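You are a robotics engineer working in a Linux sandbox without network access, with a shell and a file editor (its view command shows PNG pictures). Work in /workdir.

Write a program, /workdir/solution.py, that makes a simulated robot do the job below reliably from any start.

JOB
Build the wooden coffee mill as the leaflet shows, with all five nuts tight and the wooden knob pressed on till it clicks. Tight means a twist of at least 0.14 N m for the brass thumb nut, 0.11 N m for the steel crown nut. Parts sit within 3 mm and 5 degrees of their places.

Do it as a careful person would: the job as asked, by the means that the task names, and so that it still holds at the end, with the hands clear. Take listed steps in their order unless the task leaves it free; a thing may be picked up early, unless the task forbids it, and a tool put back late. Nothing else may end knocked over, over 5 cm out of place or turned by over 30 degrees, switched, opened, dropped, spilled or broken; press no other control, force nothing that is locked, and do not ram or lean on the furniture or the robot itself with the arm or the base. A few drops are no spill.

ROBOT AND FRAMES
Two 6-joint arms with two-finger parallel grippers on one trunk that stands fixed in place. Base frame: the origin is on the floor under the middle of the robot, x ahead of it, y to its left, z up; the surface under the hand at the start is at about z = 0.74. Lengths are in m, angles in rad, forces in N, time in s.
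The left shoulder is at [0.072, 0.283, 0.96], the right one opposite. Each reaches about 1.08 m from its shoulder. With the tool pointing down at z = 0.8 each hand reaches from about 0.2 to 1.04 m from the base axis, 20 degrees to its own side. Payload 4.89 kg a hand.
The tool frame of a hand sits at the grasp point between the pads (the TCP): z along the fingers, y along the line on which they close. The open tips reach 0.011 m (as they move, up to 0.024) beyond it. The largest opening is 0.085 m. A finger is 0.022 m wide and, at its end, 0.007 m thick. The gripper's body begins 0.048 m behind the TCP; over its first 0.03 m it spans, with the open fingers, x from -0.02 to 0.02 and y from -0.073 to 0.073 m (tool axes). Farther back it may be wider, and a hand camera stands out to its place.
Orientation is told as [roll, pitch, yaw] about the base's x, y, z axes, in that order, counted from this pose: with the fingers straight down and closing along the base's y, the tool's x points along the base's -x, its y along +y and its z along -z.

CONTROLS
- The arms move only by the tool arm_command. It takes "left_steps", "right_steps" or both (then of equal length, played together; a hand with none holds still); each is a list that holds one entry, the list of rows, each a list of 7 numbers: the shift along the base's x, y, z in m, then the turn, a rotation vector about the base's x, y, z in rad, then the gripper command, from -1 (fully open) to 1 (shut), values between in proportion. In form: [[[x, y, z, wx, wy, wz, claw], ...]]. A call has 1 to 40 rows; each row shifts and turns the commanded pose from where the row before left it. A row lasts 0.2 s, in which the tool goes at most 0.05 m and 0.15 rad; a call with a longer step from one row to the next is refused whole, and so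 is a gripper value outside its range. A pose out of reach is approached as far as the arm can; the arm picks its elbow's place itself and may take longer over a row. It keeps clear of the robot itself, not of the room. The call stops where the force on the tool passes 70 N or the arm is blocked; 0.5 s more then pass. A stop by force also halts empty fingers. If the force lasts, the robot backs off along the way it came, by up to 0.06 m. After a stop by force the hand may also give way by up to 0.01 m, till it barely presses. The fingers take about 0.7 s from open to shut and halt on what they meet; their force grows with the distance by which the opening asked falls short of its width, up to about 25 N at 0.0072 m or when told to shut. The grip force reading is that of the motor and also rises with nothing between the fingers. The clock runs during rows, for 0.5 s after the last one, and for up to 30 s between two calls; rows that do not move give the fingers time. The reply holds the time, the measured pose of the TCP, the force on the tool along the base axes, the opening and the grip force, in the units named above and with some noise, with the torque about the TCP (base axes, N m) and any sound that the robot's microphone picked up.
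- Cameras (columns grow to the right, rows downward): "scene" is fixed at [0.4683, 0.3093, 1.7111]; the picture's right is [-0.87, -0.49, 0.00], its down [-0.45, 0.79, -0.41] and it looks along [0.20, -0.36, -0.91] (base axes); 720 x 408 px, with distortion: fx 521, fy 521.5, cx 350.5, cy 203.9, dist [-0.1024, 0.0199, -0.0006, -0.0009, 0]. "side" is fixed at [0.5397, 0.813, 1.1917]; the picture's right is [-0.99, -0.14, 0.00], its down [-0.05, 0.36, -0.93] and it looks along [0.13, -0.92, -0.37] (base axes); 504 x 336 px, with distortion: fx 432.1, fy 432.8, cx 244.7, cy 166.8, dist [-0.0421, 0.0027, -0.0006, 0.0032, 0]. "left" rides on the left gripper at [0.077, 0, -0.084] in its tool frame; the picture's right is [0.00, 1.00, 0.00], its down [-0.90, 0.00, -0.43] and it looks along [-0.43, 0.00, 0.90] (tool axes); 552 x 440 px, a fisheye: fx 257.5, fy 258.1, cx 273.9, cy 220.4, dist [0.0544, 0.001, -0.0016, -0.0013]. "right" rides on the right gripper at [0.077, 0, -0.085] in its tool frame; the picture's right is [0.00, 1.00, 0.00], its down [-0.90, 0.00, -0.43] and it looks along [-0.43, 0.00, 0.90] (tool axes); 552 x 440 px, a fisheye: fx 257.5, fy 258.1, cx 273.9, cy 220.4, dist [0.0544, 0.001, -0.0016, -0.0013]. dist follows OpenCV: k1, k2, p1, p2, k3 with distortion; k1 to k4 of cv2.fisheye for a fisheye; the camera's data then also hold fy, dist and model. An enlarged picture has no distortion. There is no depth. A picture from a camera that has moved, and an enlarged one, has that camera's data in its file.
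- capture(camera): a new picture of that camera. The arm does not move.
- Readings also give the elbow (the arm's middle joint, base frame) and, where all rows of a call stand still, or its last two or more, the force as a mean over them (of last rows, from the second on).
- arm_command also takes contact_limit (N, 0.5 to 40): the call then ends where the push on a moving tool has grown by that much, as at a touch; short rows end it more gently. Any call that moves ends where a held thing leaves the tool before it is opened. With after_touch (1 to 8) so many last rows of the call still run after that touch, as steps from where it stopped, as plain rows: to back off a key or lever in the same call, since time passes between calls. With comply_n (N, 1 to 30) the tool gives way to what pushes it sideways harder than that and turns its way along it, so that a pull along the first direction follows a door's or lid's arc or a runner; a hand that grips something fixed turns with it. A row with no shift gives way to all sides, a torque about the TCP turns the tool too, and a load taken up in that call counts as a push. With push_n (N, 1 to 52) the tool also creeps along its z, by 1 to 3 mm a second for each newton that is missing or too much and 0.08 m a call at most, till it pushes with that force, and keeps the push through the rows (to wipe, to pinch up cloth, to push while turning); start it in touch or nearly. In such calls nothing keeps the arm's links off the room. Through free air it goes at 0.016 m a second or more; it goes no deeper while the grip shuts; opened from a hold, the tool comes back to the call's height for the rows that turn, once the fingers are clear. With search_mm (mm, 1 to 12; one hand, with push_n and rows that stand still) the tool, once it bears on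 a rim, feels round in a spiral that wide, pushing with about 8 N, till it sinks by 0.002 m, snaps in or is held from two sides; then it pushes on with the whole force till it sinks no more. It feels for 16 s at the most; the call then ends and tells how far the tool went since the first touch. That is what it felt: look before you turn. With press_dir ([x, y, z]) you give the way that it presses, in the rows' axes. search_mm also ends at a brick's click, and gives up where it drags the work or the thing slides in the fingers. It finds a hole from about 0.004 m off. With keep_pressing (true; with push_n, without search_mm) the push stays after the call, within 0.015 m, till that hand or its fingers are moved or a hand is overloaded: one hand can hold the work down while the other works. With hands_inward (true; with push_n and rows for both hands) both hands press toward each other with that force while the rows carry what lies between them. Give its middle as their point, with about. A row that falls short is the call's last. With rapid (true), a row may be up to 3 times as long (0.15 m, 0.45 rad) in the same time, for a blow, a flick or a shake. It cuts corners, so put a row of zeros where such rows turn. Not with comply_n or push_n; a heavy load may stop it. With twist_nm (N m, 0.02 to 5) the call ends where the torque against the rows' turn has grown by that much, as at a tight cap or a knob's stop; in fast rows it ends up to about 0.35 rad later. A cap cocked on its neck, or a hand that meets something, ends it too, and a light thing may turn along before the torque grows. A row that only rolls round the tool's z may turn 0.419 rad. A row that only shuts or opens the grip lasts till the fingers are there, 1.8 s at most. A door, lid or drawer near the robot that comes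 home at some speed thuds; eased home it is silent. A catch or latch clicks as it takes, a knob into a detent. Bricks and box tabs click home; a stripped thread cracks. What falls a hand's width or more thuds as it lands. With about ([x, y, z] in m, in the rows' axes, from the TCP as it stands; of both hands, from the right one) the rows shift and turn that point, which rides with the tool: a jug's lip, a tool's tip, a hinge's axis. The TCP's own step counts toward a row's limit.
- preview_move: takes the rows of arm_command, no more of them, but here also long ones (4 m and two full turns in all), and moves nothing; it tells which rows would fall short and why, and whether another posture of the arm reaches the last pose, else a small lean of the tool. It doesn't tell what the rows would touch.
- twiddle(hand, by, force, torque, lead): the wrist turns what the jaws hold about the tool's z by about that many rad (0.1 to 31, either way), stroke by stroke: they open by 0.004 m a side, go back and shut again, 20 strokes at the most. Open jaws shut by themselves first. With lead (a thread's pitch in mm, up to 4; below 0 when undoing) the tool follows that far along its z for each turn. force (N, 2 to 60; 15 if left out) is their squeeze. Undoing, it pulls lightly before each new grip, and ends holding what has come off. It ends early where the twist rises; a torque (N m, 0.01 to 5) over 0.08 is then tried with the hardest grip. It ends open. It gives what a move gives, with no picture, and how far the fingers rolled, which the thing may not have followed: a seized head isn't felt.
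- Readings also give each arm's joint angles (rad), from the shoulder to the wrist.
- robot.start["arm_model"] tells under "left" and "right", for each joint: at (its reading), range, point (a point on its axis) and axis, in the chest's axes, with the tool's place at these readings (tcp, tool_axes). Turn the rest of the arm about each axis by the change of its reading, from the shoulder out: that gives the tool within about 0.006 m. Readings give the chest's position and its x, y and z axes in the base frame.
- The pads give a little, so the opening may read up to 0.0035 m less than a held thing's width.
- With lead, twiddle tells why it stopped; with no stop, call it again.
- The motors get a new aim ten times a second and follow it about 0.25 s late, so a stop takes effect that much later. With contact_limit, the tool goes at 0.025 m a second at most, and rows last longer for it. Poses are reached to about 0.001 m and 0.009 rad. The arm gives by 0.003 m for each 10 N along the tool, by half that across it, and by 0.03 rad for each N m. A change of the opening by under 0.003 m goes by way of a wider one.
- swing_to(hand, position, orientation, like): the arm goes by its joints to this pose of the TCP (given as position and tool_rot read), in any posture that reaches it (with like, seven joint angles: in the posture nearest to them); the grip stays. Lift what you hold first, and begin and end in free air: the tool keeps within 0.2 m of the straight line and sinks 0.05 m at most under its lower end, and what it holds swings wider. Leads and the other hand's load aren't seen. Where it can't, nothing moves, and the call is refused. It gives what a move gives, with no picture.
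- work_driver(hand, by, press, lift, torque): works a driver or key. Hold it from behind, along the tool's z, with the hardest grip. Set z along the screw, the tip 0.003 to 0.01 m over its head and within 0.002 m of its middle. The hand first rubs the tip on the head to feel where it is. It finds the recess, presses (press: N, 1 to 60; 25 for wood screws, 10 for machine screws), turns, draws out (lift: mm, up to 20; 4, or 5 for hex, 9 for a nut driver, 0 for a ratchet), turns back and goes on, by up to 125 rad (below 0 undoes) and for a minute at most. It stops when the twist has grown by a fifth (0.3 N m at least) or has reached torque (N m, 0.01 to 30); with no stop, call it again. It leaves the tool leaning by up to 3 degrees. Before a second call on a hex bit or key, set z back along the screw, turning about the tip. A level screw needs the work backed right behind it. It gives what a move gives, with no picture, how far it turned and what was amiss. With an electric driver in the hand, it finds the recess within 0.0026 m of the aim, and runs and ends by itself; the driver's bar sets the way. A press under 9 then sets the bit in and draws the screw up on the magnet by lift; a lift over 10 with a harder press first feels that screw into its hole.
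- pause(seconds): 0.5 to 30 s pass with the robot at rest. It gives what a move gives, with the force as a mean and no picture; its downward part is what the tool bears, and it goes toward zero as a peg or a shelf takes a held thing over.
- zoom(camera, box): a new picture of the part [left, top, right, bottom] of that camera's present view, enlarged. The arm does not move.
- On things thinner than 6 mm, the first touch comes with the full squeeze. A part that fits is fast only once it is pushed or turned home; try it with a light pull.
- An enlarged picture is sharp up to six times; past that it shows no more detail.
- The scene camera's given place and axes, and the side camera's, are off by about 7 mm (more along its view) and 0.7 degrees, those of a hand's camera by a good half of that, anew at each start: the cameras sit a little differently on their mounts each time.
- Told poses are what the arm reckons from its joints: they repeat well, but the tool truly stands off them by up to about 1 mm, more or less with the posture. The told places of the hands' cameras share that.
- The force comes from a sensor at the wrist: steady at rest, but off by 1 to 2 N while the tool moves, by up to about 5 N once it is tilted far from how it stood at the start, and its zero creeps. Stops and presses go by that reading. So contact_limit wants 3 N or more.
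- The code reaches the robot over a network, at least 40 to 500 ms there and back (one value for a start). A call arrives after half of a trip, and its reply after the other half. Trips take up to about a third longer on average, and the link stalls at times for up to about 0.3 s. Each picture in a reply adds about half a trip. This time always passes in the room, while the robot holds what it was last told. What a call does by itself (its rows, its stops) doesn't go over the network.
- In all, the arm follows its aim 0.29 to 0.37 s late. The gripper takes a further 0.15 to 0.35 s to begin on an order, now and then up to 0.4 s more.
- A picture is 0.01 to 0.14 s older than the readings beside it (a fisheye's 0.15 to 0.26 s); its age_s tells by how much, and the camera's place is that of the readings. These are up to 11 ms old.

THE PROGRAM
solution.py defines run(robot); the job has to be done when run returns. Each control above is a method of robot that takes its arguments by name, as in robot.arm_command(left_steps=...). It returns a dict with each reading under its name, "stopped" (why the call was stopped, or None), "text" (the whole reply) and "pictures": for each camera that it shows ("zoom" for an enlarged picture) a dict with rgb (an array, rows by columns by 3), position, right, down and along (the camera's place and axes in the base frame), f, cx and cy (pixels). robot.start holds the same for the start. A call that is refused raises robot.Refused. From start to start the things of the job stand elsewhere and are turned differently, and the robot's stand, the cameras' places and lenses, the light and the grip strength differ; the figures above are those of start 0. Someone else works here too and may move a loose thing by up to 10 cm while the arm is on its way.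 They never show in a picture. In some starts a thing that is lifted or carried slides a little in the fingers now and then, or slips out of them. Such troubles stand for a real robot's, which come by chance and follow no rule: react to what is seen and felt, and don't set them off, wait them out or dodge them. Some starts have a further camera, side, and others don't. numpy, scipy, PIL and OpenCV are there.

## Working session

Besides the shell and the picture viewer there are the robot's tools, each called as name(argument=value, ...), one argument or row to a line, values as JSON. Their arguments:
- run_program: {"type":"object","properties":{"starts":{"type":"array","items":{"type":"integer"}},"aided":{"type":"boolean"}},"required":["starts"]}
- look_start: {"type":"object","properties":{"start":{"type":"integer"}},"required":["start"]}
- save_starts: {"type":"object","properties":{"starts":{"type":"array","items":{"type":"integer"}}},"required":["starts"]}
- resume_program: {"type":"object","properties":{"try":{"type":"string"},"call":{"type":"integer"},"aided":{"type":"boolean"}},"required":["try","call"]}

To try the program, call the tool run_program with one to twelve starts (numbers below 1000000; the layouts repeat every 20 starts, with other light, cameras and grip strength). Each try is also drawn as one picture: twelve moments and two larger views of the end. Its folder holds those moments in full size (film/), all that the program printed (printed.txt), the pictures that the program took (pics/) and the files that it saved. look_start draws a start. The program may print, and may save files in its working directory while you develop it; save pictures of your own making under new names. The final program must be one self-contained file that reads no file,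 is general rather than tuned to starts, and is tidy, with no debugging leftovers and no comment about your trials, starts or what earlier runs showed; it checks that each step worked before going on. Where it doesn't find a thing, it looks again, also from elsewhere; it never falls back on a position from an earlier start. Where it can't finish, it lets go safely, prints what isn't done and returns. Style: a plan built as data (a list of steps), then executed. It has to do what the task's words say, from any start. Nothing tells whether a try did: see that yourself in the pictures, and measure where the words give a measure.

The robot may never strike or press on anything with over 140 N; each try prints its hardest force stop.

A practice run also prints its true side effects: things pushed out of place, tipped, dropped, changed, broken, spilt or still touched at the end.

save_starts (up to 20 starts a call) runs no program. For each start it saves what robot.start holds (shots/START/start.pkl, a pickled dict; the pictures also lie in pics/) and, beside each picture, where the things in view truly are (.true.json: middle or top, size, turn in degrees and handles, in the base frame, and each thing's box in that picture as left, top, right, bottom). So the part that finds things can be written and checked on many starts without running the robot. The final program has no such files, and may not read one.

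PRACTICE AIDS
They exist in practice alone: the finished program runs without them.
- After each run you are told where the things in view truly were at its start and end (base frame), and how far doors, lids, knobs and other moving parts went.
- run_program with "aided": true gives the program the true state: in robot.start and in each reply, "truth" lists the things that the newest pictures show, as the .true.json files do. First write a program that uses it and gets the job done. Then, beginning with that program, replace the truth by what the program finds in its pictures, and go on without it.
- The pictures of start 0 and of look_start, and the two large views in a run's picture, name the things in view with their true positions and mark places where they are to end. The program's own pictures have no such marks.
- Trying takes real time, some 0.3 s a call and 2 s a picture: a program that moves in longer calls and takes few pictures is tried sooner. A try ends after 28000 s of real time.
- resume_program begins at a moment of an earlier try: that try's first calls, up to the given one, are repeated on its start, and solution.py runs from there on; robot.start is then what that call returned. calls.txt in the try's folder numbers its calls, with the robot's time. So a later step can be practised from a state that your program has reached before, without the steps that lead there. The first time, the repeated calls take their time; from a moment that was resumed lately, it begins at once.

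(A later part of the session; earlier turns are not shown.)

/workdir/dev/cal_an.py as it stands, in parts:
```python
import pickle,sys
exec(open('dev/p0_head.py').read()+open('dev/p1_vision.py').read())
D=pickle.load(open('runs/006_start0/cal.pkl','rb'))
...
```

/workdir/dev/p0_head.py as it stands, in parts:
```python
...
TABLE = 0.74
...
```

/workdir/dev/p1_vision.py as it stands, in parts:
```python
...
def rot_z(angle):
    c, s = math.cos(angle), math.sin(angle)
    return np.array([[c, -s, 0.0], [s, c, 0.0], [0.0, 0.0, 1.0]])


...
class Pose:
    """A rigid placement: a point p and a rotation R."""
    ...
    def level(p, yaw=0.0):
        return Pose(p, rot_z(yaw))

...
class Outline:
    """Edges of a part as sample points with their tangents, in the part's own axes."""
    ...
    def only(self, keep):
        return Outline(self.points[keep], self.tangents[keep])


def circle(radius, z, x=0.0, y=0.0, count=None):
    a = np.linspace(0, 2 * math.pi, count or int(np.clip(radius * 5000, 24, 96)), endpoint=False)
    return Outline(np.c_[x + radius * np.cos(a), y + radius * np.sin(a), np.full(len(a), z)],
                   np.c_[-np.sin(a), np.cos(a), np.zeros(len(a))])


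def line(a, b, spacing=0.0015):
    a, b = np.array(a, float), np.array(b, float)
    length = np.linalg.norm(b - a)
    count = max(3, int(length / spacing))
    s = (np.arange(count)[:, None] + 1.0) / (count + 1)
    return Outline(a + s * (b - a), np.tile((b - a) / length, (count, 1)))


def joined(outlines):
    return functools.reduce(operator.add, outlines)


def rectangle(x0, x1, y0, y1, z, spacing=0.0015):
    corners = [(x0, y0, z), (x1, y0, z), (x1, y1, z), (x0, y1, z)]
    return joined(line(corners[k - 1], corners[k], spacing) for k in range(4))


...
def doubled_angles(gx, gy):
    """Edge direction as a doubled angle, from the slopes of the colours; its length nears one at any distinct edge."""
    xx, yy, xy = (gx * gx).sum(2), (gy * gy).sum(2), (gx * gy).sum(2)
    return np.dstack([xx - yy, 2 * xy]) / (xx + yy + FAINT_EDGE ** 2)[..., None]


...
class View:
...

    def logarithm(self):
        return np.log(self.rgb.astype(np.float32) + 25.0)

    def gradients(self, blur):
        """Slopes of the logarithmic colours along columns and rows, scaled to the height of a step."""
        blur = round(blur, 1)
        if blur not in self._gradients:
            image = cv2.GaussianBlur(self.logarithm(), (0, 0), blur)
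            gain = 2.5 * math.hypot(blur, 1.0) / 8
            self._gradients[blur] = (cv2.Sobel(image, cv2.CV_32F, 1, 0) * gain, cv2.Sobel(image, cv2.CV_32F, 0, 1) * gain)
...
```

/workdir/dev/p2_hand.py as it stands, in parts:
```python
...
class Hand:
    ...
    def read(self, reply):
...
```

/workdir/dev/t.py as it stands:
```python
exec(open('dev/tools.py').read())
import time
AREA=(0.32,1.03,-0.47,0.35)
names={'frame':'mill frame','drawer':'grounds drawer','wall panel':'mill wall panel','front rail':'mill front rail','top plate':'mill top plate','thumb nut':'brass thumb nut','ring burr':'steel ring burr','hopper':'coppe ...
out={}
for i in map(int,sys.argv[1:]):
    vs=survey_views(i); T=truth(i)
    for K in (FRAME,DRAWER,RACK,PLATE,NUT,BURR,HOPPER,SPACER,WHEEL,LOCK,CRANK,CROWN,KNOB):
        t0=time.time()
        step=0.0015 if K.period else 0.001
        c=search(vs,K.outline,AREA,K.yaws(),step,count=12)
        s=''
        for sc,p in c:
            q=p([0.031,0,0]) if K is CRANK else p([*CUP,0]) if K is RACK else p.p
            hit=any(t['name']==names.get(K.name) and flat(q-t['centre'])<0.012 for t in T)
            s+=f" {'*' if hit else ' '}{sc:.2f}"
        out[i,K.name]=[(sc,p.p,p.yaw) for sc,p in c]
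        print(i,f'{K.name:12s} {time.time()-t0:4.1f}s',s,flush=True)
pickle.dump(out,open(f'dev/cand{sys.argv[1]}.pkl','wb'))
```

```bash
cd /workdir; python3 - <<'E'
s=open('dev/p1_vision.py').read()
s=s.replace('''    def logarithm(self):
        return np.log(self.rgb.astype(np.float32) + 25.0)
''','''    def logarithm(self):
        return np.log(self.rgb.astype(np.float32) + 25.0)

    def tint(self):
        """For each pixel, how much warmer its colour is than the table, which is the coldest thing around."""
        image = np.log(cv2.GaussianBlur(self.rgb.astype(np.float32), (0, 0), 1.5) + 10.0)
        warmth = image[..., 0] - 0.3 * image[..., 1] - 0.7 * image[..., 2]
        return warmth - np.percentile(warmth[::4, ::4], 15)
''')
open('dev/p1_vision.py','w').write(s)
E
cat > dev/p3_parts.py <<'E'


# ---------------------------------------------------------------- the parts

def mirrored(outline, x=(1, -1), y=(1, -1)):
    return joined(Outline(outline.points * (a, b, 1), outline.tangents * (a, b, 1)) for a in x for b in y)


def path(z, *corners, spacing=0.0015):
    return joined(line((*a, z), (*b, z), spacing) for a, b in zip(corners, corners[1:]))


def ring(radius, z):
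    return circle(radius, z, count=12).points


class Kind:
    """A kind of part, with its origin in its underside: its edges, points on its upper skin, and their range of tint."""

    def __init__(self, name, outline, skin, tints, period=0.0):
        self.name, self.outline, self.skin, self.tints, self.period = name, outline, np.array(skin, float), tints, period
        self.radius = np.hypot(*outline.points[:, :2].T).max()
        self.height = outline.points[:, 2].max()
        ways = ring(1.0, 0.0)
        rim = outline.points[(outline.points @ ways.T).argmax(0)]
        rim = np.vstack([rim, (rim + np.roll(rim, 1, 0)) / 2])
        self.around = (rim + np.vstack([ways, ways]) * (0.005 + 0.08 * self.radius)) * (1, 1, 0) + (0, 0, self.skin[0, 2])

    def yaws(self):
        return np.arange(0.0, self.period, 0.0022 / self.radius) if self.period else [0.0]


GREY, WOOD, COPPER, BRASS = (0.03, 0.45), (0.25, 1.1), (0.3, 2.0), (0.45, 2.0)
SLOTS, CUP = (-0.054, -0.018, 0.018, 0.054), (0.068, 0.05)

FRAME = Kind("frame",
             mirrored(path(0.016, (0.056, 0.0), (0.056, 0.034)) + path(0.016, (0.0, 0.056), (0.034, 0.056))
                      + path(0.02, (0.029, 0.0), (0.029, 0.033)) + path(0.02, (0.033, 0.0), (0.033, 0.033))
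                      + path(0.085, (0.035, 0.053), (0.053, 0.053), (0.053, 0.035), spacing=0.001)
                      + circle(0.003, 0.107, 0.046, 0.046, 12)),
             np.vstack([ring(0.02, 0.016), ring(0.045, 0.016)]), WOOD, math.pi)
DRAWER = Kind("drawer",
              mirrored(path(0.042, (0.0, -0.0345), (0.034, -0.0345), (0.034, -0.029), (0.0, -0.029))
                       + path(0.038, (0.028, -0.029), (0.028, 0.0535), (0.0, 0.0535))
                       + path(0.038, (0.024, -0.029), (0.024, 0.0495), (0.0, 0.0495)), y=(1,)),
              [(x, y, 0.038) for x in (-0.026, 0.0, 0.026) for y in (-0.02, 0.0, 0.02, 0.04)], WOOD, 2 * math.pi)
RACK = Kind("rack",
            mirrored(path(0.016, (0.0, 0.068), (0.048, 0.068), (0.048, 0.058)) + path(0.016, (0.048, 0.05), (0.048, 0.022))
                     + path(0.016, (0.048, 0.014), (0.048, 0.0))) + circle(0.016, 0.022, *CUP, count=120),
            [(x, y, 0.016) for x in (-0.044, 0.044) for y in (-0.036, 0.0, 0.036)] + [(CUP[0], CUP[1] - 0.013, 0.022)] * 3,
            WOOD, 2 * math.pi)
PANEL = Kind("wall panel", rectangle(-0.0385, 0.0385, -0.003, 0.003, 0.069, 0.001),
             [(x, 0.0, 0.069) for x in np.linspace(-0.03, 0.03, 7)], WOOD, math.pi)
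RAIL = Kind("front rail", rectangle(-0.0385, 0.0385, -0.003, 0.003, 0.025, 0.001),
            [(x, 0.0, 0.025) for x in np.linspace(-0.03, 0.03, 7)], WOOD, math.pi)
PLATE = Kind("top plate",
             rectangle(-0.057, 0.057, -0.057, 0.057, 0.01, 0.003) + circle(0.0174, 0.01, count=60)
             + mirrored(circle(0.0035, 0.01, 0.046, 0.046, 16)), ring(0.035, 0.01), WOOD, math.pi / 2)
NUT = Kind("thumb nut", circle(0.0108, 0.013) + circle(0.0032, 0.013), ring(0.007, 0.013), BRASS)
BURR = Kind("ring burr", circle(0.024, 0.024) + circle(0.015, 0.024), ring(0.0195, 0.024), GREY)
HOPPER = Kind("hopper",
              circle(0.038, 0.038) + circle(0.0358, 0.038) + circle(0.0055, 0.04)
              + mirrored(path(0.038, (0.011, 0.005), (0.033, 0.005), spacing=0.001)),
              ring(0.033, 0.038)[[1, 2, 3, 4, 5, 7, 8, 9, 10, 11]], COPPER, math.pi)
SPACER = Kind("spacer", circle(0.009, 0.012) + circle(0.0057, 0.012), ring(0.0076, 0.012), GREY)
WHEEL = Kind("grind wheel", circle(0.0195, 0.008) + circle(0.0056, 0.008), ring(0.012, 0.008), BRASS)
LOCK = Kind("lock ring", circle(0.013, 0.008) + circle(0.0056, 0.008), ring(0.0095, 0.008), GREY)
CRANK = Kind("crank",
             rectangle(-0.01, 0.01, -0.01, 0.01, 0.012, 0.001) + rectangle(-0.0039, 0.0039, -0.0039, 0.0039, 0.012, 0.001)
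             + path(0.006, (0.012, 0.006), (0.072, 0.006), (0.072, -0.006), (0.012, -0.006))
             + circle(0.0033, 0.026, 0.065, 0.0, 16),
             [(x, 0.0, 0.006) for x in np.linspace(0.02, 0.05, 7)] + list(ring(0.007, 0.012)[::3]), GREY, 2 * math.pi)
CROWN = Kind("crown nut", circle(0.011, 0.008) + circle(0.0083, 0.015), ring(0.004, 0.015), GREY)
KNOB = Kind("knob", circle(0.012, 0.027) + circle(0.0085, 0.032, count=20), ring(0.006, 0.032), WOOD)
E
rm dev/p3_search.py dev/p4_parts.py
cat > dev/p4_search.py <<'E'


# ---------------------------------------------------------------- finding parts

def level_maps(views, corner, shape, step, z):
    """What the views show on a level grid at height z: edge directions, as complex doubled angles, and tints."""
    maps, cover = np.zeros((*shape, 3), np.float32), np.full((*shape, 1), 1e-9, np.float32)
    grid = np.array([[0.0, step, corner[0]], [step, 0.0, corner[1]], [0.0, 0.0, z]])
    for view in views:
        lens = np.array([[view.f, 0.0, view.centre[0]], [0.0, view.f, view.centre[1]], [0.0, 0.0, 1.0]])
        warp = lens @ view.camera.R.T @ (grid - np.outer(view.camera.p, (0, 0, 1)))
        rows, columns = view.rgb.shape[:2]
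        seen = np.array([[0, 0, 1], [columns, 0, 1], [columns, rows, 1], [0, rows, 1]]) @ np.linalg.inv(warp).T
        seen = seen[:, :2] / seen[:, 2:]
        left, top = np.clip(seen.min(0), 0, shape[::-1]).astype(int)
        right, bottom = np.clip(seen.max(0), 0, shape[::-1]).astype(int)
        if right - left < 8 or bottom - top < 8:
            continue

        def laid(image):
            return cv2.warpPerspective(image, warp @ [[1, 0, left], [0, 1, top], [0, 0, 1]], (right - left, bottom - top),
                                       flags=cv2.INTER_LINEAR | cv2.WARP_INVERSE_MAP, borderMode=cv2.BORDER_REPLICATE)

        pixels = step * view.f / (view.camera.p[2] - z)
        image = laid(cv2.GaussianBlur(view.logarithm(), (0, 0), max(0.6 * pixels, 0.8)))
        field = doubled_angles(*(cv2.Sobel(image, cv2.CV_32F, *order) * 0.3 for order in ((0, 1), (1, 0))))
        field -= 0.7 * cv2.GaussianBlur(field, (0, 0), 3.0)
        inward = np.minimum.outer(*(np.minimum(np.arange(n), np.arange(n)[::-1]) for n in (rows, columns)))
        weight = laid(np.float32(inward / 50) ** 4)[..., None]
        maps[top:bottom, left:right] += np.dstack([field, laid(view.tint())]) * weight
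        cover[top:bottom, left:right] += weight
    maps /= cover
    return maps[..., 0] + 1j * maps[..., 1], maps[..., 2]


def search(views, kind, area, z=TABLE, yaws=None, count=8):
    """The upright poses within area (x0, x1, y0, y1) at which a kind's edges and tint agree with the views, best first."""
    step = 0.0015 if kind.period else 0.001
    half = math.ceil(np.hypot(*kind.around[:, :2].T).max() / step) + 1
    size = [round((area[k + 1] - area[k]) / step) + 1 for k in (0, 2)]
    shape = tuple(fft.next_fast_len(length + 2 * half) for length in size)
    corner = np.array([area[0], area[2]]) - half * step
    layers = []
    for height in set(kind.outline.points[:, 2]):
        edges = kind.outline.only(kind.outline.points[:, 2] == height)
        wanted = -(edges.tangents[:, 0] + 1j * edges.tangents[:, 1]) ** 2 / len(kind.outline)
        layers.append((fft.fft2(level_maps(views, corner, shape, step, z + height)[0]), edges.points, wanted, 2))
    tint = level_maps(views, corner, shape, step, z + kind.skin[0, 2])[1]
    low, high = kind.tints
    layers.append((fft.fft2(np.interp(tint, (low - 0.1, low + 0.1, high, high + 0.2), (0, 1, 1, 0))), kind.skin, 0.3 / len(kind.skin), 0))
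    layers.append((fft.fft2(np.interp(tint, (0.1, 0.3), (0, 1))), kind.around, -0.3 / len(kind.around), 0))
    best, best_yaw = np.full(size, -1.0, np.float32), np.zeros(size)
    for yaw in kind.yaws() if yaws is None else yaws:
        product = 0.0
        for spectrum, points, weights, order in layers:
            kernel = np.zeros((2 * half + 1, 2 * half + 1), np.complex64)
            cells = np.rint(points @ rot_z(yaw)[:2].T / step).astype(int) + half
            np.add.at(kernel, tuple(cells.T), weights * np.exp(1j * order * yaw))
            product += spectrum.astype(np.complex64) * fft.fft(fft.fft(kernel, shape[0], 0), shape[1], 1).conj()
        score = fft.ifft2(product).real[:size[0], :size[1]]
        best_yaw[score > best] = yaw
        best = np.maximum(best, score)
    found = []
    for _ in range(count):
        i, j = np.unravel_index(best.argmax(), best.shape)
        if best[i, j] <= 0.1:
            break
        found.append((float(best[i, j]), Pose.level((area[0] + i * step, area[2] + j * step, z), best_yaw[i, j])))
        cv2.circle(best, (int(j), int(i)), max(half // 2, round(0.015 / step)), -1.0, -1)
    return found
E
sed -i 's/c=search(vs,K.outline,AREA,K.yaws(),step,count=12)/c=search(vs,K,AREA,count=8)/' dev/t.py
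(python3 dev/t.py 0 1 2 3 4 5 6 7 8 9 > /tmp/a.txt & python3 dev/t.py 10 11 12 13 14 15 16 17 18 19 > /tmp/b.txt; wait); cat /tmp/a.txt /tmp/b.txt | sort -s -k2,2 | cut -c1-62 | awk '{printf "%-64s%s", $0, (NR%2?"":"\n")}'
```

```text
0 crank         2.4s  *0.70 *0.54  0.48  0.47  0.47  0.46  0.4  1 crank         2.3s  *0.74  0.59 *0.58  0.55  0.54  0.53  0.5  
2 crank         2.4s  *0.79 *0.61  0.53  0.53  0.51  0.51  0.5  3 crank         2.3s  *0.77 *0.57  0.56  0.55  0.53  0.53  0.5  
4 crank         2.4s  *0.82 *0.62  0.48  0.48  0.48  0.47  0.4  5 crank         2.4s  *0.78 *0.59  0.52  0.51  0.50  0.48  0.4  
6 crank         2.6s  *0.69  0.58  0.58 *0.55  0.54  0.54  0.5  7 crank         2.6s  *0.80  0.58 *0.58  0.58  0.55  0.55  0.4  
8 crank         2.3s  *0.75 *0.61  0.53  0.51  0.49  0.48  0.4  9 crank         2.5s  *0.74 *0.63  0.59  0.51  0.51  0.50  0.5  
10 crank         2.4s  *0.76 *0.60  0.56  0.53  0.53  0.52  0.  11 crank         2.4s  *0.85  0.62  0.56  0.56  0.56  0.54  0.  
12 crank         2.5s  *0.79  0.55 *0.54  0.53  0.53  0.52  0.  13 crank         2.4s  *0.81 *0.62  0.55  0.54  0.54  0.52  0.  
14 crank         2.4s  *0.70 *0.57  0.51  0.51  0.48  0.47  0.  15 crank         2.6s  *0.79 *0.59  0.58  0.55  0.52  0.49  0.  
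16 crank         2.6s  *0.75 *0.63  0.55  0.53  0.51  0.49  0.  17 crank         2.6s  *0.78 *0.59  0.54  0.54  0.53  0.53  0.  
18 crank         2.7s  *0.84 *0.63  0.49  0.48  0.47  0.47  0.  19 crank         2.4s  *0.74 *0.60  0.50  0.50  0.48  0.47  0.  
0 crown nut     0.5s   0.76  0.76  0.61  0.54  0.53  0.53  0.5  1 crown nut     0.4s   0.71  0.69  0.67  0.60  0.57  0.55  0.5  
2 crown nut     0.5s   0.76  0.72  0.61  0.58  0.55  0.54  0.5  3 crown nut     0.4s   0.76  0.73  0.65  0.61  0.59  0.59  0.5  
4 crown nut     0.5s   0.73  0.73  0.62  0.60  0.59  0.55  0.5  5 crown nut     0.5s   0.78  0.74  0.64  0.62  0.58  0.57  0.5  
6 crown nut     0.5s   0.71  0.65  0.60  0.55  0.54  0.53  0.5  7 crown nut     0.5s   0.74  0.66  0.62  0.61  0.59  0.58  0.5  
8 crown nut     0.5s   0.76  0.74  0.59  0.58  0.56  0.55  0.5  9 crown nut     0.5s   0.73  0.71  0.62  0.61  0.56  0.55  0.5  
10 crown nut     0.5s   0.77  0.69  0.63  0.62  0.61  0.59  0.  11 crown nut     0.4s   0.77  0.69  0.67  0.64  0.63  0.61  0.  
12 crown nut     0.5s   0.77  0.75  0.65  0.60  0.53  0.51  0.  13 crown nut     0.5s   0.78  0.64  0.64  0.58  0.56  0.55  0.  
14 crown nut     0.5s   0.75  0.65  0.64  0.63  0.54  0.53  0.  15 crown nut     0.5s   0.71  0.69  0.61  0.55  0.55  0.51  0.  
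16 crown nut     0.5s   0.70  0.67  0.64  0.64  0.58  0.55  0.  17 crown nut     0.5s   0.69  0.67  0.65  0.63  0.62  0.60  0.  
18 crown nut     0.5s   0.75  0.66  0.61  0.59  0.57  0.51  0.  19 crown nut     0.4s   0.73  0.66  0.61  0.60  0.58  0.58  0.  
0 drawer        1.8s  *0.66  0.55  0.55  0.49  0.48  0.47  0.4  1 drawer        1.5s  *0.79  0.55  0.53  0.52  0.50  0.49  0.4  
2 drawer        1.6s  *0.75  0.52  0.50  0.46  0.44  0.44  0.4  3 drawer        1.6s  *0.69  0.46  0.45  0.45  0.45  0.44  0.4  
4 drawer        1.5s  *0.68  0.54  0.49  0.48  0.48  0.44  0.4  5 drawer        1.7s  *0.70  0.51  0.50  0.50  0.47  0.46  0.4  
6 drawer        1.7s  *0.76  0.55  0.54  0.52  0.51  0.50  0.5  7 drawer        1.7s  *0.75  0.53  0.52  0.50  0.49  0.49  0.4  
8 drawer        1.6s  *0.64  0.50  0.47  0.46  0.44  0.44  0.4  9 drawer        1.7s  *0.78  0.49  0.49  0.49  0.48  0.47  0.4  
10 drawer        1.6s  *0.77  0.54  0.52  0.52  0.51  0.47  0.  11 drawer        1.6s  *0.80  0.50  0.45  0.44  0.44  0.44  0.  
12 drawer        1.5s  *0.73  0.53  0.53  0.51  0.50  0.50  0.  13 drawer        1.4s  *0.71  0.48  0.47  0.47  0.45  0.44  0.  
14 drawer        1.6s  *0.75  0.50  0.46  0.45  0.44  0.44  0.  15 drawer        1.5s   0.68  0.54  0.51  0.51  0.51  0.49  0.  
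16 drawer        1.6s  *0.72  0.47  0.47  0.46  0.45  0.45  0.  17 drawer        1.8s  *0.69  0.46  0.44  0.42  0.42  0.41  0.  
18 drawer        1.8s  *0.74  0.50  0.47  0.46  0.45  0.45  0.  19 drawer        1.6s  *0.74  0.54  0.54  0.53  0.52  0.52  0.  
0 frame         2.4s  *0.61  0.53  0.51  0.46  0.42  0.42  0.4  1 frame         1.7s  *0.64  0.58  0.49  0.45  0.43  0.43  0.4  
2 frame         1.7s  *0.62  0.53  0.53  0.49  0.43  0.40  0.3  3 frame         1.7s   0.61 *0.59  0.48  0.46  0.42  0.41  0.3  
4 frame         1.6s  *0.67  0.57  0.48  0.46  0.43  0.41  0.3  5 frame         1.8s  *0.60  0.58  0.54  0.48  0.48  0.46  0.4  
6 frame         1.7s  *0.57  0.51  0.48  0.46  0.42  0.41  0.4  7 frame         1.8s  *0.56  0.50  0.47  0.43  0.41  0.41  0.4  
8 frame         1.8s   0.59 *0.57  0.53  0.45  0.44  0.44  0.4  9 frame         1.7s   0.52  0.50  0.46  0.46  0.44  0.41  0.4  
10 frame         2.1s  *0.63  0.58  0.48  0.47  0.44  0.42  0.  11 frame         1.7s   0.56  0.45  0.45 *0.45  0.42  0.41  0.  
12 frame         1.6s  *0.67  0.57  0.52  0.47  0.45  0.43  0.  13 frame         1.6s  *0.63  0.58  0.50  0.48  0.46  0.43  0.  
14 frame         1.6s  *0.61  0.58  0.48  0.46  0.43  0.43  0.  15 frame         1.7s   0.55 *0.53  0.46  0.45  0.41  0.39  0.  
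16 frame         1.7s  *0.53  0.50  0.46  0.46  0.46  0.42  0.  17 frame         1.7s   0.59 *0.59  0.44  0.44  0.42  0.40  0.  
18 frame         2.0s  *0.61  0.60  0.51  0.46  0.44  0.40  0.  19 frame         1.8s  *0.59  0.58  0.48  0.45  0.40  0.40  0.  
0 grind wheel   0.3s  *0.82  0.59  0.57  0.50  0.42  0.40  0.3  1 grind wheel   0.3s  *0.80  0.59  0.38  0.35  0.35  0.35  0.3  
2 grind wheel   0.3s  *0.82  0.54  0.51  0.47  0.42  0.42  0.4  3 grind wheel   0.3s  *0.81  0.46  0.41  0.40  0.35  0.34  0.3  
4 grind wheel   0.3s  *0.79  0.57  0.51  0.41  0.40  0.39  0.3  5 grind wheel   0.3s  *0.82  0.62  0.56  0.54  0.45  0.40  0.3  
6 grind wheel   0.3s  *0.86  0.55  0.40  0.34  0.33  0.33  0.3  7 grind wheel   0.3s  *0.81  0.59  0.48  0.42  0.40  0.39  0.3  
8 grind wheel   0.3s  *0.83  0.55  0.52  0.39  0.38  0.37  0.3  9 grind wheel   0.3s  *0.83  0.60  0.55  0.51  0.44  0.42  0.4  
10 grind wheel   0.3s  *0.85  0.63  0.45  0.45  0.44  0.43  0.  11 grind wheel   0.3s  *0.71  0.60  0.60  0.35  0.34  0.33  0.  
12 grind wheel   0.3s  *0.81  0.62  0.62  0.47  0.38  0.35  0.  13 grind wheel   0.3s  *0.81  0.62  0.43  0.42  0.40  0.38  0.  
14 grind wheel   0.3s  *0.70  0.61  0.50  0.38  0.35  0.35  0.  15 grind wheel   0.4s  *0.84  0.59  0.52  0.36  0.36  0.32  0.  
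16 grind wheel   0.3s  *0.82  0.68  0.56  0.49  0.41  0.39  0.  17 grind wheel   0.4s  *0.79  0.39  0.36  0.35  0.35  0.35  0.  
18 grind wheel   0.4s  *0.82  0.62  0.45  0.40  0.39  0.38  0.  19 grind wheel   0.3s  *0.80  0.57  0.45  0.43  0.41  0.40  0.  
0 hopper        0.8s  *0.81  0.33  0.32  0.32  0.32  0.31  0.3  1 hopper        0.6s  *0.88  0.35  0.33  0.32  0.31  0.31  0.3  
2 hopper        0.7s  *0.84  0.31  0.31  0.30  0.29  0.29  0.2  3 hopper        0.7s  *0.85  0.32  0.31  0.31  0.30  0.30  0.2  
4 hopper        0.7s  *0.86  0.35  0.31  0.31  0.30  0.29  0.2  5 hopper        0.8s  *0.88  0.33  0.31  0.30  0.30  0.30  0.2  
6 hopper        0.8s  *0.87  0.35  0.34  0.32  0.31  0.30  0.3  7 hopper        0.7s  *0.86  0.33  0.33  0.31  0.31  0.30  0.3  
8 hopper        0.7s  *0.86  0.38  0.33  0.33  0.32  0.30  0.3  9 hopper        0.7s  *0.84  0.32  0.31  0.31  0.30  0.30  0.2  
10 hopper        0.7s  *0.87  0.35  0.34  0.31  0.31  0.30  0.  11 hopper        0.7s  *0.78  0.36  0.34  0.29  0.28  0.28  0.  
12 hopper        0.7s  *0.88  0.35  0.34  0.32  0.29  0.29  0.  13 hopper        0.7s  *0.88  0.35  0.33  0.32  0.31  0.30  0.  
14 hopper        0.7s  *0.87  0.32  0.31  0.31  0.29  0.29  0.  15 hopper        0.7s  *0.87  0.35  0.34  0.32  0.31  0.30  0.  
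16 hopper        0.7s  *0.83  0.34  0.33  0.32  0.32  0.31  0.  17 hopper        0.7s  *0.87  0.35  0.32  0.31  0.29  0.28  0.  
18 hopper        0.8s  *0.87  0.32  0.31  0.30  0.29  0.29  0.  19 hopper        0.7s  *0.83  0.35  0.34  0.33  0.33  0.32  0.  
0 knob          0.4s   0.78  0.73  0.73  0.72  0.66  0.59  0.5  1 knob          0.4s   0.74  0.70  0.69  0.63  0.61  0.53  0.5  
2 knob          0.4s   0.73  0.73  0.70  0.68  0.68  0.68  0.5  3 knob          0.4s   0.77  0.72  0.71  0.70  0.70  0.64  0.6  
4 knob          0.5s   0.72  0.72  0.72  0.72  0.71  0.64  0.6  5 knob          0.4s   0.75  0.73  0.72  0.72  0.66  0.61  0.6  
6 knob          0.5s   0.74  0.73  0.72  0.71  0.62  0.61  0.5  7 knob          0.5s   0.73  0.72  0.72  0.67  0.59  0.58  0.5  
8 knob          0.4s   0.73  0.73  0.72  0.70  0.69  0.58  0.5  9 knob          0.4s   0.73  0.71  0.71  0.70  0.65  0.62  0.6  
10 knob          0.5s   0.73  0.72  0.71  0.71  0.71  0.62  0.  11 knob          0.4s   0.76  0.75  0.72  0.70  0.66  0.62  0.  
12 knob          0.5s   0.73  0.71  0.64  0.61  0.57  0.57  0.  13 knob          0.5s   0.74  0.74  0.73  0.73  0.70  0.61  0.  
14 knob          0.5s   0.75  0.72  0.72  0.70  0.66  0.59  0.  15 knob          0.4s   0.74  0.73  0.70  0.67  0.62  0.61  0.  
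16 knob          0.5s   0.73  0.71  0.71  0.70  0.62  0.60  0.  17 knob          0.5s   0.72  0.71  0.70  0.69  0.57  0.53  0.  
18 knob          0.4s   0.73  0.72  0.71  0.71  0.66  0.57  0.  19 knob          0.4s   0.71  0.70  0.70  0.67  0.66  0.57  0.  
0 lock ring     0.3s  *0.83  0.77  0.62  0.60  0.54  0.53  0.5  1 lock ring     0.3s  *0.83  0.65  0.64  0.59  0.58  0.57  0.5  
2 lock ring     0.3s  *0.85  0.73  0.66  0.60  0.53  0.49  0.4  3 lock ring     0.3s  *0.81  0.64  0.64  0.59  0.59  0.56  0.5  
4 lock ring     0.3s  *0.85  0.70  0.68  0.67  0.57  0.51  0.5  5 lock ring     0.3s  *0.87  0.67  0.61  0.61  0.58  0.51  0.4  
6 lock ring     0.3s  *0.81  0.64  0.62  0.62  0.58  0.56  0.5  7 lock ring     0.3s  *0.80  0.74  0.65  0.64  0.57  0.52  0.5  
8 lock ring     0.3s   0.74  0.73 *0.70  0.66  0.56  0.55  0.5  9 lock ring     0.3s  *0.78  0.66  0.65  0.61  0.57  0.50  0.4  
10 lock ring     0.3s  *0.78  0.75  0.64  0.63  0.62  0.62  0.  11 lock ring     0.3s  *0.77  0.69  0.65  0.63  0.61  0.54  0.  
12 lock ring     0.3s  *0.79  0.68  0.62  0.62  0.60  0.51  0.  13 lock ring     0.3s  *0.79  0.67  0.67  0.61  0.50  0.49  0.  
14 lock ring     0.3s   0.74 *0.66  0.63  0.61  0.60  0.49  0.  15 lock ring     0.3s  *0.85  0.59  0.59  0.58  0.52  0.48  0.  
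16 lock ring     0.3s  *0.84  0.66  0.65  0.61  0.60  0.54  0.  17 lock ring     0.3s  *0.81  0.67  0.64  0.64  0.53  0.50  0.  
18 lock ring     0.4s   0.77 *0.72  0.65  0.63  0.54  0.54  0.  19 lock ring     0.3s  *0.78  0.66  0.65  0.64  0.56  0.55  0.  
0 rack          3.9s  *0.68  0.56  0.47  0.47  0.45  0.43  0.4  1 rack          3.1s  *0.76  0.58  0.52  0.49  0.44  0.43  0.4  
2 rack          3.1s  *0.79  0.58  0.53  0.51  0.43  0.41  0.3  3 rack          3.2s  *0.67  0.54  0.46  0.45  0.44  0.43  0.4  
4 rack          2.9s  *0.74  0.60  0.55  0.54  0.51  0.50  0.4  5 rack          3.4s  *0.87  0.58  0.55  0.50  0.46  0.44  0.3  
6 rack          3.2s  *0.82  0.58  0.50  0.50  0.49  0.45  0.4  7 rack          3.4s  *0.83  0.57  0.56  0.54  0.46  0.44  0.4  
8 rack          3.0s  *0.75  0.54  0.54  0.54  0.50  0.50  0.4  9 rack          3.4s  *0.79  0.59  0.52  0.49  0.45  0.43  0.4  
10 rack          3.7s  *0.84  0.57  0.55  0.48  0.48  0.48  0.  11 rack          3.2s  *0.83  0.56  0.52  0.48 *0.40  0.38  0.  
12 rack          3.0s  *0.79  0.53  0.51  0.51  0.45  0.45  0.  13 rack          2.9s  *0.88  0.54  0.51  0.51  0.39  0.37  0.  
14 rack          3.4s  *0.79  0.56  0.53  0.53  0.50  0.48  0.  15 rack          3.1s  *0.78  0.61  0.58  0.49  0.46  0.46  0.  
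16 rack          3.2s  *0.80  0.55  0.55  0.47  0.44  0.43  0.  17 rack          3.3s  *0.64  0.53  0.48  0.46  0.46  0.44  0.  
18 rack          3.9s  *0.78  0.56  0.56  0.52  0.52  0.49  0.  19 rack          3.3s  *0.88  0.55  0.55  0.47  0.41  0.41  0.  
0 ring burr     0.3s  *0.86  0.64  0.48  0.46  0.44  0.44  0.3  1 ring burr     0.3s  *0.89  0.62  0.51  0.49  0.45  0.41  0.4  
2 ring burr     0.3s  *0.84  0.60  0.55  0.46  0.42  0.40  0.3  3 ring burr     0.3s  *0.88  0.40  0.40  0.38  0.38  0.38  0.3  
4 ring burr     0.3s  *0.87  0.49  0.42  0.41  0.39  0.39  0.3  5 ring burr     0.3s  *0.84  0.56  0.54  0.46  0.40  0.39  0.3  
6 ring burr     0.3s  *0.86  0.60  0.58  0.47  0.45  0.42  0.4  7 ring burr     0.3s  *0.87  0.59  0.55  0.48  0.43  0.41  0.4  
8 ring burr     0.3s  *0.87  0.52  0.51  0.39  0.39  0.38  0.3  9 ring burr     0.3s  *0.91  0.56  0.54  0.41  0.40  0.39  0.3  
10 ring burr     0.3s  *0.91  0.59  0.53  0.49  0.46  0.44  0.  11 ring burr     0.3s  *0.92  0.60  0.45  0.43  0.42  0.42  0.  
12 ring burr     0.3s  *0.84  0.59  0.50  0.43  0.39  0.38  0.  13 ring burr     0.3s  *0.88  0.57  0.53  0.48  0.42  0.42  0.  
14 ring burr     0.3s  *0.75  0.51  0.46  0.40  0.40  0.37  0.  15 ring burr     0.3s  *0.91  0.59  0.45  0.42  0.41  0.38  0.  
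16 ring burr     0.3s  *0.88  0.61  0.48  0.45  0.44  0.43  0.  17 ring burr     0.4s  *0.82  0.43  0.39  0.38  0.38  0.37  0.  
18 ring burr     0.4s  *0.86  0.51  0.43  0.43  0.41  0.40  0.  19 ring burr     0.3s  *0.90  0.62  0.48  0.47  0.46  0.40  0.  
0 spacer        0.3s  *0.84  0.66  0.57  0.56  0.53  0.48  0.4  1 spacer        0.3s  *0.95  0.64  0.63  0.59  0.59  0.57  0.5  
2 spacer        0.3s  *0.89  0.61  0.58  0.58  0.56  0.53  0.5  3 spacer        0.3s  *0.94  0.68  0.64  0.62  0.62  0.62  0.5  
4 spacer        0.3s  *0.90  0.63  0.60  0.56  0.55  0.52  0.5  5 spacer        0.3s  *0.94  0.65  0.61  0.59  0.58  0.57  0.5  
6 spacer        0.3s  *0.82  0.63  0.59  0.58  0.54  0.53  0.5  7 spacer        0.3s  *0.85  0.61  0.61  0.60  0.57  0.54  0.5  
8 spacer        0.3s  *0.90  0.66  0.60  0.55  0.54  0.54  0.5  9 spacer        0.3s  *0.88  0.62  0.60  0.59  0.58  0.54  0.5  
10 spacer        0.3s  *0.87  0.62  0.61  0.61  0.60  0.58  0.  11 spacer        0.3s  *0.95  0.66  0.61  0.58  0.58  0.55  0.  
12 spacer        0.3s  *0.91  0.70  0.62  0.61  0.58  0.55  0.  13 spacer        0.3s  *0.69  0.69  0.58  0.57  0.57  0.56  0.  
14 spacer        0.3s  *0.88  0.68  0.57  0.56  0.54  0.53  0.  15 spacer        0.3s  *0.86  0.64  0.62  0.61  0.58  0.56  0.  
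16 spacer        0.4s  *0.90  0.63  0.58  0.57  0.56  0.56  0.  17 spacer        0.3s  *0.89  0.70  0.63  0.61  0.58  0.57  0.  
18 spacer        0.4s  *0.87  0.62  0.61  0.61  0.58  0.53  0.  19 spacer        0.3s  *0.82  0.59  0.59  0.59  0.57  0.57  0.  
0 thumb nut     0.3s  *0.97  0.95 *0.93  0.92  0.51  0.43  0.3  1 thumb nut     0.3s  *0.98  0.96 *0.96  0.62  0.56  0.53  0.5  
2 thumb nut     0.3s   0.97 *0.97 *0.95  0.90  0.55  0.52  0.4  3 thumb nut     0.3s   0.98 *0.94  0.86 *0.73  0.60  0.59  0.5  
4 thumb nut     0.3s  *0.95  0.95  0.92 *0.86  0.50  0.48  0.4  5 thumb nut     0.3s  *0.97  0.95 *0.95  0.92  0.52  0.50  0.4  
6 thumb nut     0.3s   0.99 *0.97  0.96 *0.69  0.59  0.54  0.5  7 thumb nut     0.3s  *0.97  0.96  0.93 *0.91  0.61  0.49  0.4  
8 thumb nut     0.3s   0.97 *0.96 *0.83  0.80  0.59  0.47  0.4  9 thumb nut     0.3s  *0.93  0.92 *0.92  0.91  0.53  0.47  0.4  
10 thumb nut     0.3s   0.96 *0.96  0.96 *0.95  0.60  0.55  0.  11 thumb nut     0.3s   0.99  0.98 *0.89 *0.74  0.50  0.45  0.  
12 thumb nut     0.3s   0.96  0.94 *0.81 *0.58  0.50  0.49  0.  13 thumb nut     0.3s   1.00 *0.97  0.97 *0.97  0.54  0.53  0.  
14 thumb nut     0.3s  *0.96 *0.95  0.95  0.93  0.56  0.52  0.  15 thumb nut     0.3s  *0.96  0.95 *0.93  0.91  0.61  0.54  0.  
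16 thumb nut     0.3s  *0.96  0.94  0.94 *0.76  0.48  0.48  0.  17 thumb nut     0.3s  *0.96 *0.94  0.90  0.86  0.55  0.49  0.  
18 thumb nut     0.4s  *0.95 *0.95  0.95  0.93  0.51  0.51  0.  19 thumb nut     0.3s  *0.95 *0.85  0.82  0.59  0.53  0.48  0.  
0 top plate     0.7s  *0.91  0.47  0.47  0.43  0.43  0.43  0.4  1 top plate     0.6s  *0.93  0.53  0.52  0.47  0.47  0.46  0.4  
2 top plate     0.6s  *0.86  0.59  0.52  0.49  0.43  0.40  0.3  3 top plate     0.6s  *0.95  0.51  0.51  0.41  0.38  0.36  0.3  
4 top plate     0.6s  *0.90  0.50  0.49  0.45  0.41  0.39  0.3  5 top plate     0.7s  *0.86  0.53  0.51  0.51  0.45  0.42  0.3  
6 top plate     0.6s  *0.89  0.51  0.50  0.47  0.44  0.40  0.4  7 top plate     0.7s  *0.82  0.54  0.52  0.45  0.42  0.39  0.3  
8 top plate     0.6s  *0.93  0.48  0.46  0.44  0.43  0.43  0.4  9 top plate     0.7s  *0.80  0.54  0.50  0.46  0.45  0.44  0.3  
10 top plate     0.6s  *0.95  0.54  0.49  0.48  0.45  0.45  0.  11 top plate     0.6s  *0.69  0.52  0.49  0.44  0.43  0.42  0.  
12 top plate     0.6s  *0.90  0.50  0.49  0.49  0.47  0.46  0.  13 top plate     0.6s  *0.83  0.54  0.49  0.48  0.47  0.45  0.  
14 top plate     0.6s  *0.78  0.53  0.47  0.46  0.41  0.41  0.  15 top plate     0.6s  *0.95  0.55  0.48  0.48  0.42  0.40  0.  
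16 top plate     0.6s  *0.79  0.54  0.46  0.44  0.42  0.40  0.  17 top plate     0.7s  *0.94  0.51  0.49  0.39  0.36  0.35  0.  
18 top plate     0.7s  *0.94  0.50  0.50  0.47  0.39  0.37  0.  19 top plate     0.6s  *0.92  0.52  0.51  0.50  0.42  0.39  0.  
```

```bash
cd /workdir; cat runs/006_start0/calls.txt | head -12 | cut -c1-250; cat runs/007_start0/printed.txt | head -40 | cut -c1-200; ls runs/007_start0 runs/010_start15; cat runs/005_start0/pics/050_zoom.json
```

```text
1 1.3 s arm_command
2 2.3 s arm_command
3 3.3 s arm_command
4 4.3 s arm_command
5 5.3 s arm_command
6 6.3 s arm_command
7 7.3 s arm_command
8 8.3 s arm_command
9 9.3 s arm_command
10 10.3 s arm_command
11 11.3 s arm_command
12 12.2 s arm_command
+ [0.15 0.   0.   0.   0.   0.  ] [ 0.   0.  -0.1] [0.002, -0.002, 0.0] 1.5
+ [0.3 0.  0.  0.  0.  0. ] [ 0.   0.  -0.1] [0.002, -0.002, 0.0] 2.5
+ [0.45 0.   0.   0.   0.   0.  ] [ 0.   0.  -0.1] [0.002, -0.002, 0.0] 3.5
+ [0.6 0.  0.  0.  0.  0. ] [ 0.   0.  -0.1] [0.002, -0.002, 0.0] 4.5
+ [0.75 0.   0.   0.   0.   0.  ] [0. 0. 0.] [0.002, -0.002, 0.0] 5.5
+ [0.9 0.  0.  0.  0.  0. ] [ 0.   0.  -0.1] [0.002, -0.002, 0.0] 6.5
+ [1.05 0.   0.   0.   0.   0.  ] [0. 0. 0.] [0.002, -0.002, 0.0] 7.5
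+ [1.2 0.  0.  0.  0.  0. ] [ 0.   0.  -0.1] [0.002, -0.002, 0.0] 8.5
+ [1.35 0.   0.   0.   0.   0.  ] [ 1.4 -0.4  0. ] [0.002, -0.002, 0.0] 9.5
+ [1.5 0.  0.  0.  0.  0. ] [ 1.4 -0.4 -0.1] [0.002, -0.002, 0.0] 10.5
+ [1.65 0.   0.   0.   0.   0.  ] [ 1.4 -0.4 -0.1] [0.002, -0.002, 0.0] 11.4
+ [1.8 0.  0.  0.  0.  0. ] [ 1.4 -0.4 -0.1] [0.002, -0.002, 0.0] 12.4
- [1.65 0.   0.   0.   0.   0.  ] [ 1.4 -0.4 -0.1] [0.002, -0.002, 0.0] 13.4
- [1.5 0.  0.  0.  0.  0. ] [ 1.4 -0.4 -0.1] [0.002, -0.002, 0.0] 14.4
- [1.35 0.   0.   0.   0.   0.  ] [ 1.4 -0.4 -0.1] [0.002, -0.002, 0.0] 15.4
- [1.2 0.  0.  0.  0.  0. ] [ 1.4 -0.4 -0.1] [0.002, -0.002, 0.0] 16.4
- [1.05 0.   0.   0.   0.   0.  ] [ 1.4 -0.4 -0.1] [0.002, -0.002, 0.0] 17.4
- [0.9 0.  0.  0.  0.  0. ] [0.  0.1 0. ] [0.002, -0.002, 0.0] 18.4
- [0.75 0.   0.   0.   0.   0.  ] [0.  0.1 0. ] [0.002, -0.002, 0.0] 19.4
- [0.6 0.  0.  0.  0.  0. ] [0.  0.1 0. ] [0.002, -0.002, 0.0] 20.4
- [0.45 0.   0.   0.   0.   0.  ] [0.  0.1 0. ] [0.002, -0.002, 0.0] 21.4
- [0.3 0.  0.  0.  0.  0. ] [0.  0.1 0. ] [0.002, -0.002, 0.0] 22.4
- [0.15 0.   0.   0.   0.   0.  ] [0.  0.1 0. ] [0.002, -0.002, 0.0] 23.4
- [0. 0. 0. 0. 0. 0.] [0.  0.1 0. ] [0.002, -0.002, 0.0] 24.4
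+ [0.   0.   0.15 0.   0.   0.  ] [0.  0.1 0. ] [0.002, -0.002, 0.0] 25.4
+ [0.  0.  0.3 0.  0.  0. ] [0.  0.1 0. ] [0.002, -0.002, 0.0] 26.4
+ [0.   0.   0.45 0.   0.   0.  ] [0.  0.1 0. ] [0.002, -0.002, 0.0] 27.3
+ [0.  0.  0.6 0.  0.  0. ] [0.  0.1 0. ] [0.002, -0.002, 0.0] 28.4
+ [0.   0.   0.75 0.   0.   0.  ] [0.  0.1 0. ] [0.002, -0.002, 0.0] 29.3
+ [0.  0.  0.9 0.  0.  0. ] [0.1 0.1 1.1] [0.002, -0.002, 0.0] 30.3
+ [0.   0.   1.05 0.   0.   0.  ] [0.  0.1 1.1] [0.002, -0.002, 0.0] 31.3
+ [0.  0.  1.2 0.  0.  0. ] [0.  0.1 1.1] [0.002, -0.002, 0.0] 32.3
+ [0.   0.   1.35 0.   0.   0.  ] [0.  0.1 1.1] [0.002, -0.002, 0.0] 33.3
+ [0.  0.  1.5 0.  0.  0. ] [0.  0.1 1.1] [0.002, -0.002, 0.0] 34.3
+ [0.   0.   1.65 0.   0.   0.  ] [0.  0.1 1.1] [0.002, -0.002, 0.0] 35.3
+ [0.  0.  1.8 0.  0.  0. ] [0.  0.1 1.1] [0.002, -0.002, 0.0] 36.3
- [0.   0.   1.65 0.   0.   0.  ] [0.  0.1 1.1] [0.002, -0.002, 0.0] 37.3
- [0.  0.  1.5 0.  0.  0. ] [0.  0.1 1.1] [0.002, -0.002, 0.0] 38.3
- [0.   0.   1.35 0.   0.   0.  ] [0.  0.1 1.1] [0.002, -0.002, 0.0] 39.3
- [0.  0.  1.2 0.  0.  0. ] [0.  0.1 1.1] [0.002, -0.002, 0.0] 40.3
runs/007_start0:
calls.txt
film
film.png
pics
printed.txt
solution.py

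runs/010_start15:
calls.txt
film
film.png
pics
printed.txt
solution.py
v001.pkl
v002.pkl
v003.pkl
v004.pkl
v005.pkl
v006.pkl
v007.pkl
v008.pkl
v009.pkl
{"position": [0.7086, -0.2974, 0.9396], "right": [-0.0, 1.0, -0.0043], "down": [0.9895, 0.0006, 0.1442], "along": [0.1442, -0.0043, -0.9895], "f": 1484.1, "cx": 281.1, "cy": 266.2, "age_s": 0.159}
```

```bash
cd /workdir; sed -n '41,200p' runs/007_start0/printed.txt | cut -c1-130 | awk 'NR>30'; tail -32 runs/007_start0/solution.py
```

```text
r+ [0. 0. 0. 0. 0. 6.] [0.1 0.1 0.3] [0.002, -0.002, 0.0] 71.1
r+ [0. 0. 0. 0. 0. 8.] [0.1 0.1 0.3] [0.002, -0.002, 0.009] 72.1
r+ [ 0.  0.  0.  0.  0. 10.] [0.1 0.1 0.3] [0.002, -0.002, 0.009] 73.1
r+ [ 0.  0.  0.  0.  0. 12.] [0.1 0.1 0.3] [0.002, -0.002, 0.009] 74.1
r+ [ 0.  0.  0.  0.  0. 14.] [0.1 0.1 0.3] [0.002, -0.002, 0.009] 75.0
r+ [ 0.  0.  0.  0.  0. 16.] [0.1 0.1 0.2] [0.002, -0.002, 0.019] 76.0
r+ [ 0.  0.  0.  0.  0. 18.] [0.1 0.1 0.2] [0.002, -0.002, 0.018] 77.0
r+ [ 0.  0.  0.  0.  0. 20.] [0.1 0.1 0.2] [0.002, -0.002, 0.018] 78.0
r- [ 0.  0.  0.  0.  0. 18.] [0.1 0.1 0.2] [0.002, -0.002, 0.018] 79.0
r- [ 0.  0.  0.  0.  0. 16.] [0.1 0.1 0.2] [0.002, -0.002, 0.018] 80.0
r- [ 0.  0.  0.  0.  0. 14.] [0.1 0.1 0.2] [0.002, -0.002, 0.018] 81.0
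r- [ 0.  0.  0.  0.  0. 12.] [0.1 0.1 0.2] [0.002, -0.002, 0.009] 82.0
r- [ 0.  0.  0.  0.  0. 10.] [0.1 0.1 0.2] [0.002, -0.002, 0.009] 83.0
r- [0. 0. 0. 0. 0. 8.] [0.1 0.1 0.2] [0.002, -0.002, 0.009] 84.0
r- [0. 0. 0. 0. 0. 6.] [0.1 0.1 0.2] [0.002, -0.002, 0.009] 85.0
r- [0. 0. 0. 0. 0. 4.] [0.1 0.1 0.2] [0.002, -0.002, 0.009] 86.0
r- [0. 0. 0. 0. 0. 2.] [0.1 0.1 0.2] [0.002, -0.002, 0.0] 87.0
r- [0. 0. 0. 0. 0. 0.] [0.1 0.1 0.2] [0.002, -0.002, 0.0] 88.0
updown [ 0.27 -0.46 -0.92 -9.67  6.27  8.26] [ 0.6 -0.8 -0.5] [-0.004, 0.005, 0.01] 89.2
updown [ 0.21  0.46  0.09  8.7   6.32 -9.95] [0.  0.3 0. ] [0.009, 0.002, -0.007] 90.3
updown [ 0.71 -0.93  0.46 -6.49  7.26  0.83] [ 0.6 -0.9  0.4] [-0.003, 0.004, 0.0] 91.5
updown [-0.4  -0.15 -0.94 -7.51  3.41  2.94] [-1.  -0.6 -0.3] [-0.003, 0.004, 0.0] 92.7
updown [ 0.23 -0.23  0.99  9.62  3.71  3.01] [ 0.4 -0.6  1.4] [0.009, 0.0, 0.0] 93.9
updown [ 0.38 -0.22 -0.73  4.43  0.51 -3.8 ] [ 0.3 -0.5 -0.1] [0.009, 0.0, 0.0] 95.1
updown [-0.03  0.78  0.87 -2.84  1.43 -3.56] [-0.1  0.3  1.1] [-0.003, 0.002, 0.0] 96.3
updown [ 0.19 -0.32 -0.22  7.81 -5.46  2.46] [-0.1 -0.5  0.4] [0.01, -0.006, 0.0] 97.5
updown [-0.83  0.67  0.57 -5.21  7.53 -8.83] [-1.  -0.1  0.8] [-0.007, 0.005, -0.009] 98.7
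updown [-0.33 -0.7  -0.1   5.93 -5.39 -8.96] [-0.7 -0.5  0.5] [0.007, -0.007, -0.007] 99.9
all [-0.19 -0.6  -0.82  1.61 -4.03  3.44] [-0.2 -0.8 -0.8] [0.005, -0.007, 0.002] 101.3
all [-0.6   0.88 -0.27 -7.89  2.58  8.54] [-0.9  0.3 -0.1] [-0.007, -0.002, 0.009] 102.7
all [-0.12  0.91 -0.   -1.5   2.4   9.9 ] [-0.6  0.7  0.1] [-0.003, -0.002, 0.009] 104.1
all [ 0.9  -0.08  0.52 -0.05  0.59  5.72] [ 0.4 -0.6  0.9] [0.002, -0.002, 0.004] 105.5
all [-0.17  0.47  0.42  8.64 -7.7   4.58] [-0.2  0.1  0.1] [0.009, -0.009, 0.007] 106.9
all [ 0.85  0.94 -0.97  7.27  9.62  9.14] [ 0.3  0.8 -0.8] [0.01, 0.01, 0.01] 108.3
all [-0.7   0.95  0.78  6.45 -0.4  -5.35] [-0.9  0.9  1.1] [0.007, -0.002, -0.005] 109.7
all [ 0.6   0.85 -0.47  0.78 -1.14  8.62] [ 0.6  0.6 -0.1] [0.002, 0.0, 0.007] 111.0
all [-0.92  0.46  0.23 -9.43  4.38 -9.68] [-1.2  0.3  0.4] [-0.004, 0.004, -0.01] 112.4
all [ 0.52  0.03  0.86 -8.68  6.83 -8.67] [ 0.2 -0.3  1.3] [-0.005, 0.009, -0.007] 113.8
direct [-0.31 -0.14  0.93  1.24 -4.82 -5.17] [-0.5 -0.2  1.1] [0.004, -0.005, -0.007] 114.8
direct [ 0.78 -0.55 -0.75 -4.23  1.72  1.08] [ 0.7 -0.8 -0.8] [-0.002, 0.002, 0.002] 115.8
direct [ 0.62  0.12 -0.42 -1.74  6.36  2.53] [ 0.3 -0.2  0.1] [-0.002, 0.002, 0.002] 116.8
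direct [ 0.92 -0.26  0.11  1.88  6.97 -7.09] [ 0.7 -0.6  0.1] [0.007, 0.005, -0.007] 117.8
direct [-0.19  0.82 -0.91  6.45 -1.69  6.6 ] [-0.3  0.1 -0.9] [0.01, 0.0, 0.007] 118.8
direct [-0.98 -0.27 -0.84  3.05 -4.52  4.05] [-1.1 -0.3 -0.9] [0.003, -0.005, 0.0] 119.8
direct [ 0.89 -0.75  0.73 -8.81 -2.38 -1.4 ] [ 0.2 -0.5  1.1] [-0.011, -0.002, 0.0] 120.8
direct [-0.02  0.95  0.55 -3.82 -4.6   7.26] [-0.2  0.4  1.3] [-0.006, -0.008, 0.009] 121.8
direct [ 0.76  0.02 -0.31  9.9  -3.68 -6.35] [ 0.2 -0.4  0.1] [0.011, 0.0, -0.009] 122.8
direct [0.76 0.62 0.34 9.17 8.51 4.96] [ 1.2 -0.1  0.3] [0.014, 0.011, 0.004] 123.8
    return robot.zoom(camera=arm.n,box=box)['pictures']['zoom']
def view(arm,P,dist,yaw,pitch=0.0,off=0.0):
    R=rpy2R([0,pitch,yaw]); a=math.radians(25.5)-off
    al=R@np.array([-math.sin(a),0,math.cos(a)])
    cam=np.array(P)-al*dist
    return arm.go(cam-R@np.array([0.077,0,-0.084]),[0,pitch,yaw],hold=2)
def run(robot):
    p0=np.array(robot.start['right_position']); c=np.zeros(6); LOG=[]
    def cmd(rows,tag,**kw):
        nonlocal c
        r=robot.arm_command(right_steps=[[[float(x) for x in q]+[-1] for q in rows]],**kw)
        c=c+np.sum(rows,0)
        print(tag,np.round(c*1000,2),np.round((np.array(r['right_position'])-p0)*1000,1),r['right_tool_rot'],r['time'])
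    for ax in (0,2):
        e=np.zeros(6); e[ax]=0.00015
        for k in range(12): cmd([e],'+')
        for k in range(12): cmd([-e],'-')
    for ax in (4,5):
        e=np.zeros(6); e[ax]=0.002
        for k in range(10): cmd([e],'r+')
        for k in range(10): cmd([-e],'r-')
    rng=np.random.default_rng(0)
    for k in range(10):
        t=np.r_[rng.uniform(-0.001,0.001,3),rng.uniform(-0.01,0.01,3)]
        cmd([np.array([0,0,0.01,0,0,0]),t-c-[0,0,0.01,0,0,0]],'updown')
    for k in range(10):
        t=np.r_[rng.uniform(-0.001,0.001,3),rng.uniform(-0.01,0.01,3)]
        o=np.array([0.004,0.004,0.004,0.03,0.03,0.03])
        cmd([o,t-c-o,np.zeros(6)],'all')
    for k in range(10):
        t=np.r_[rng.uniform(-0.001,0.001,3),rng.uniform(-0.01,0.01,3)]
        cmd([t-c],'direct')
```

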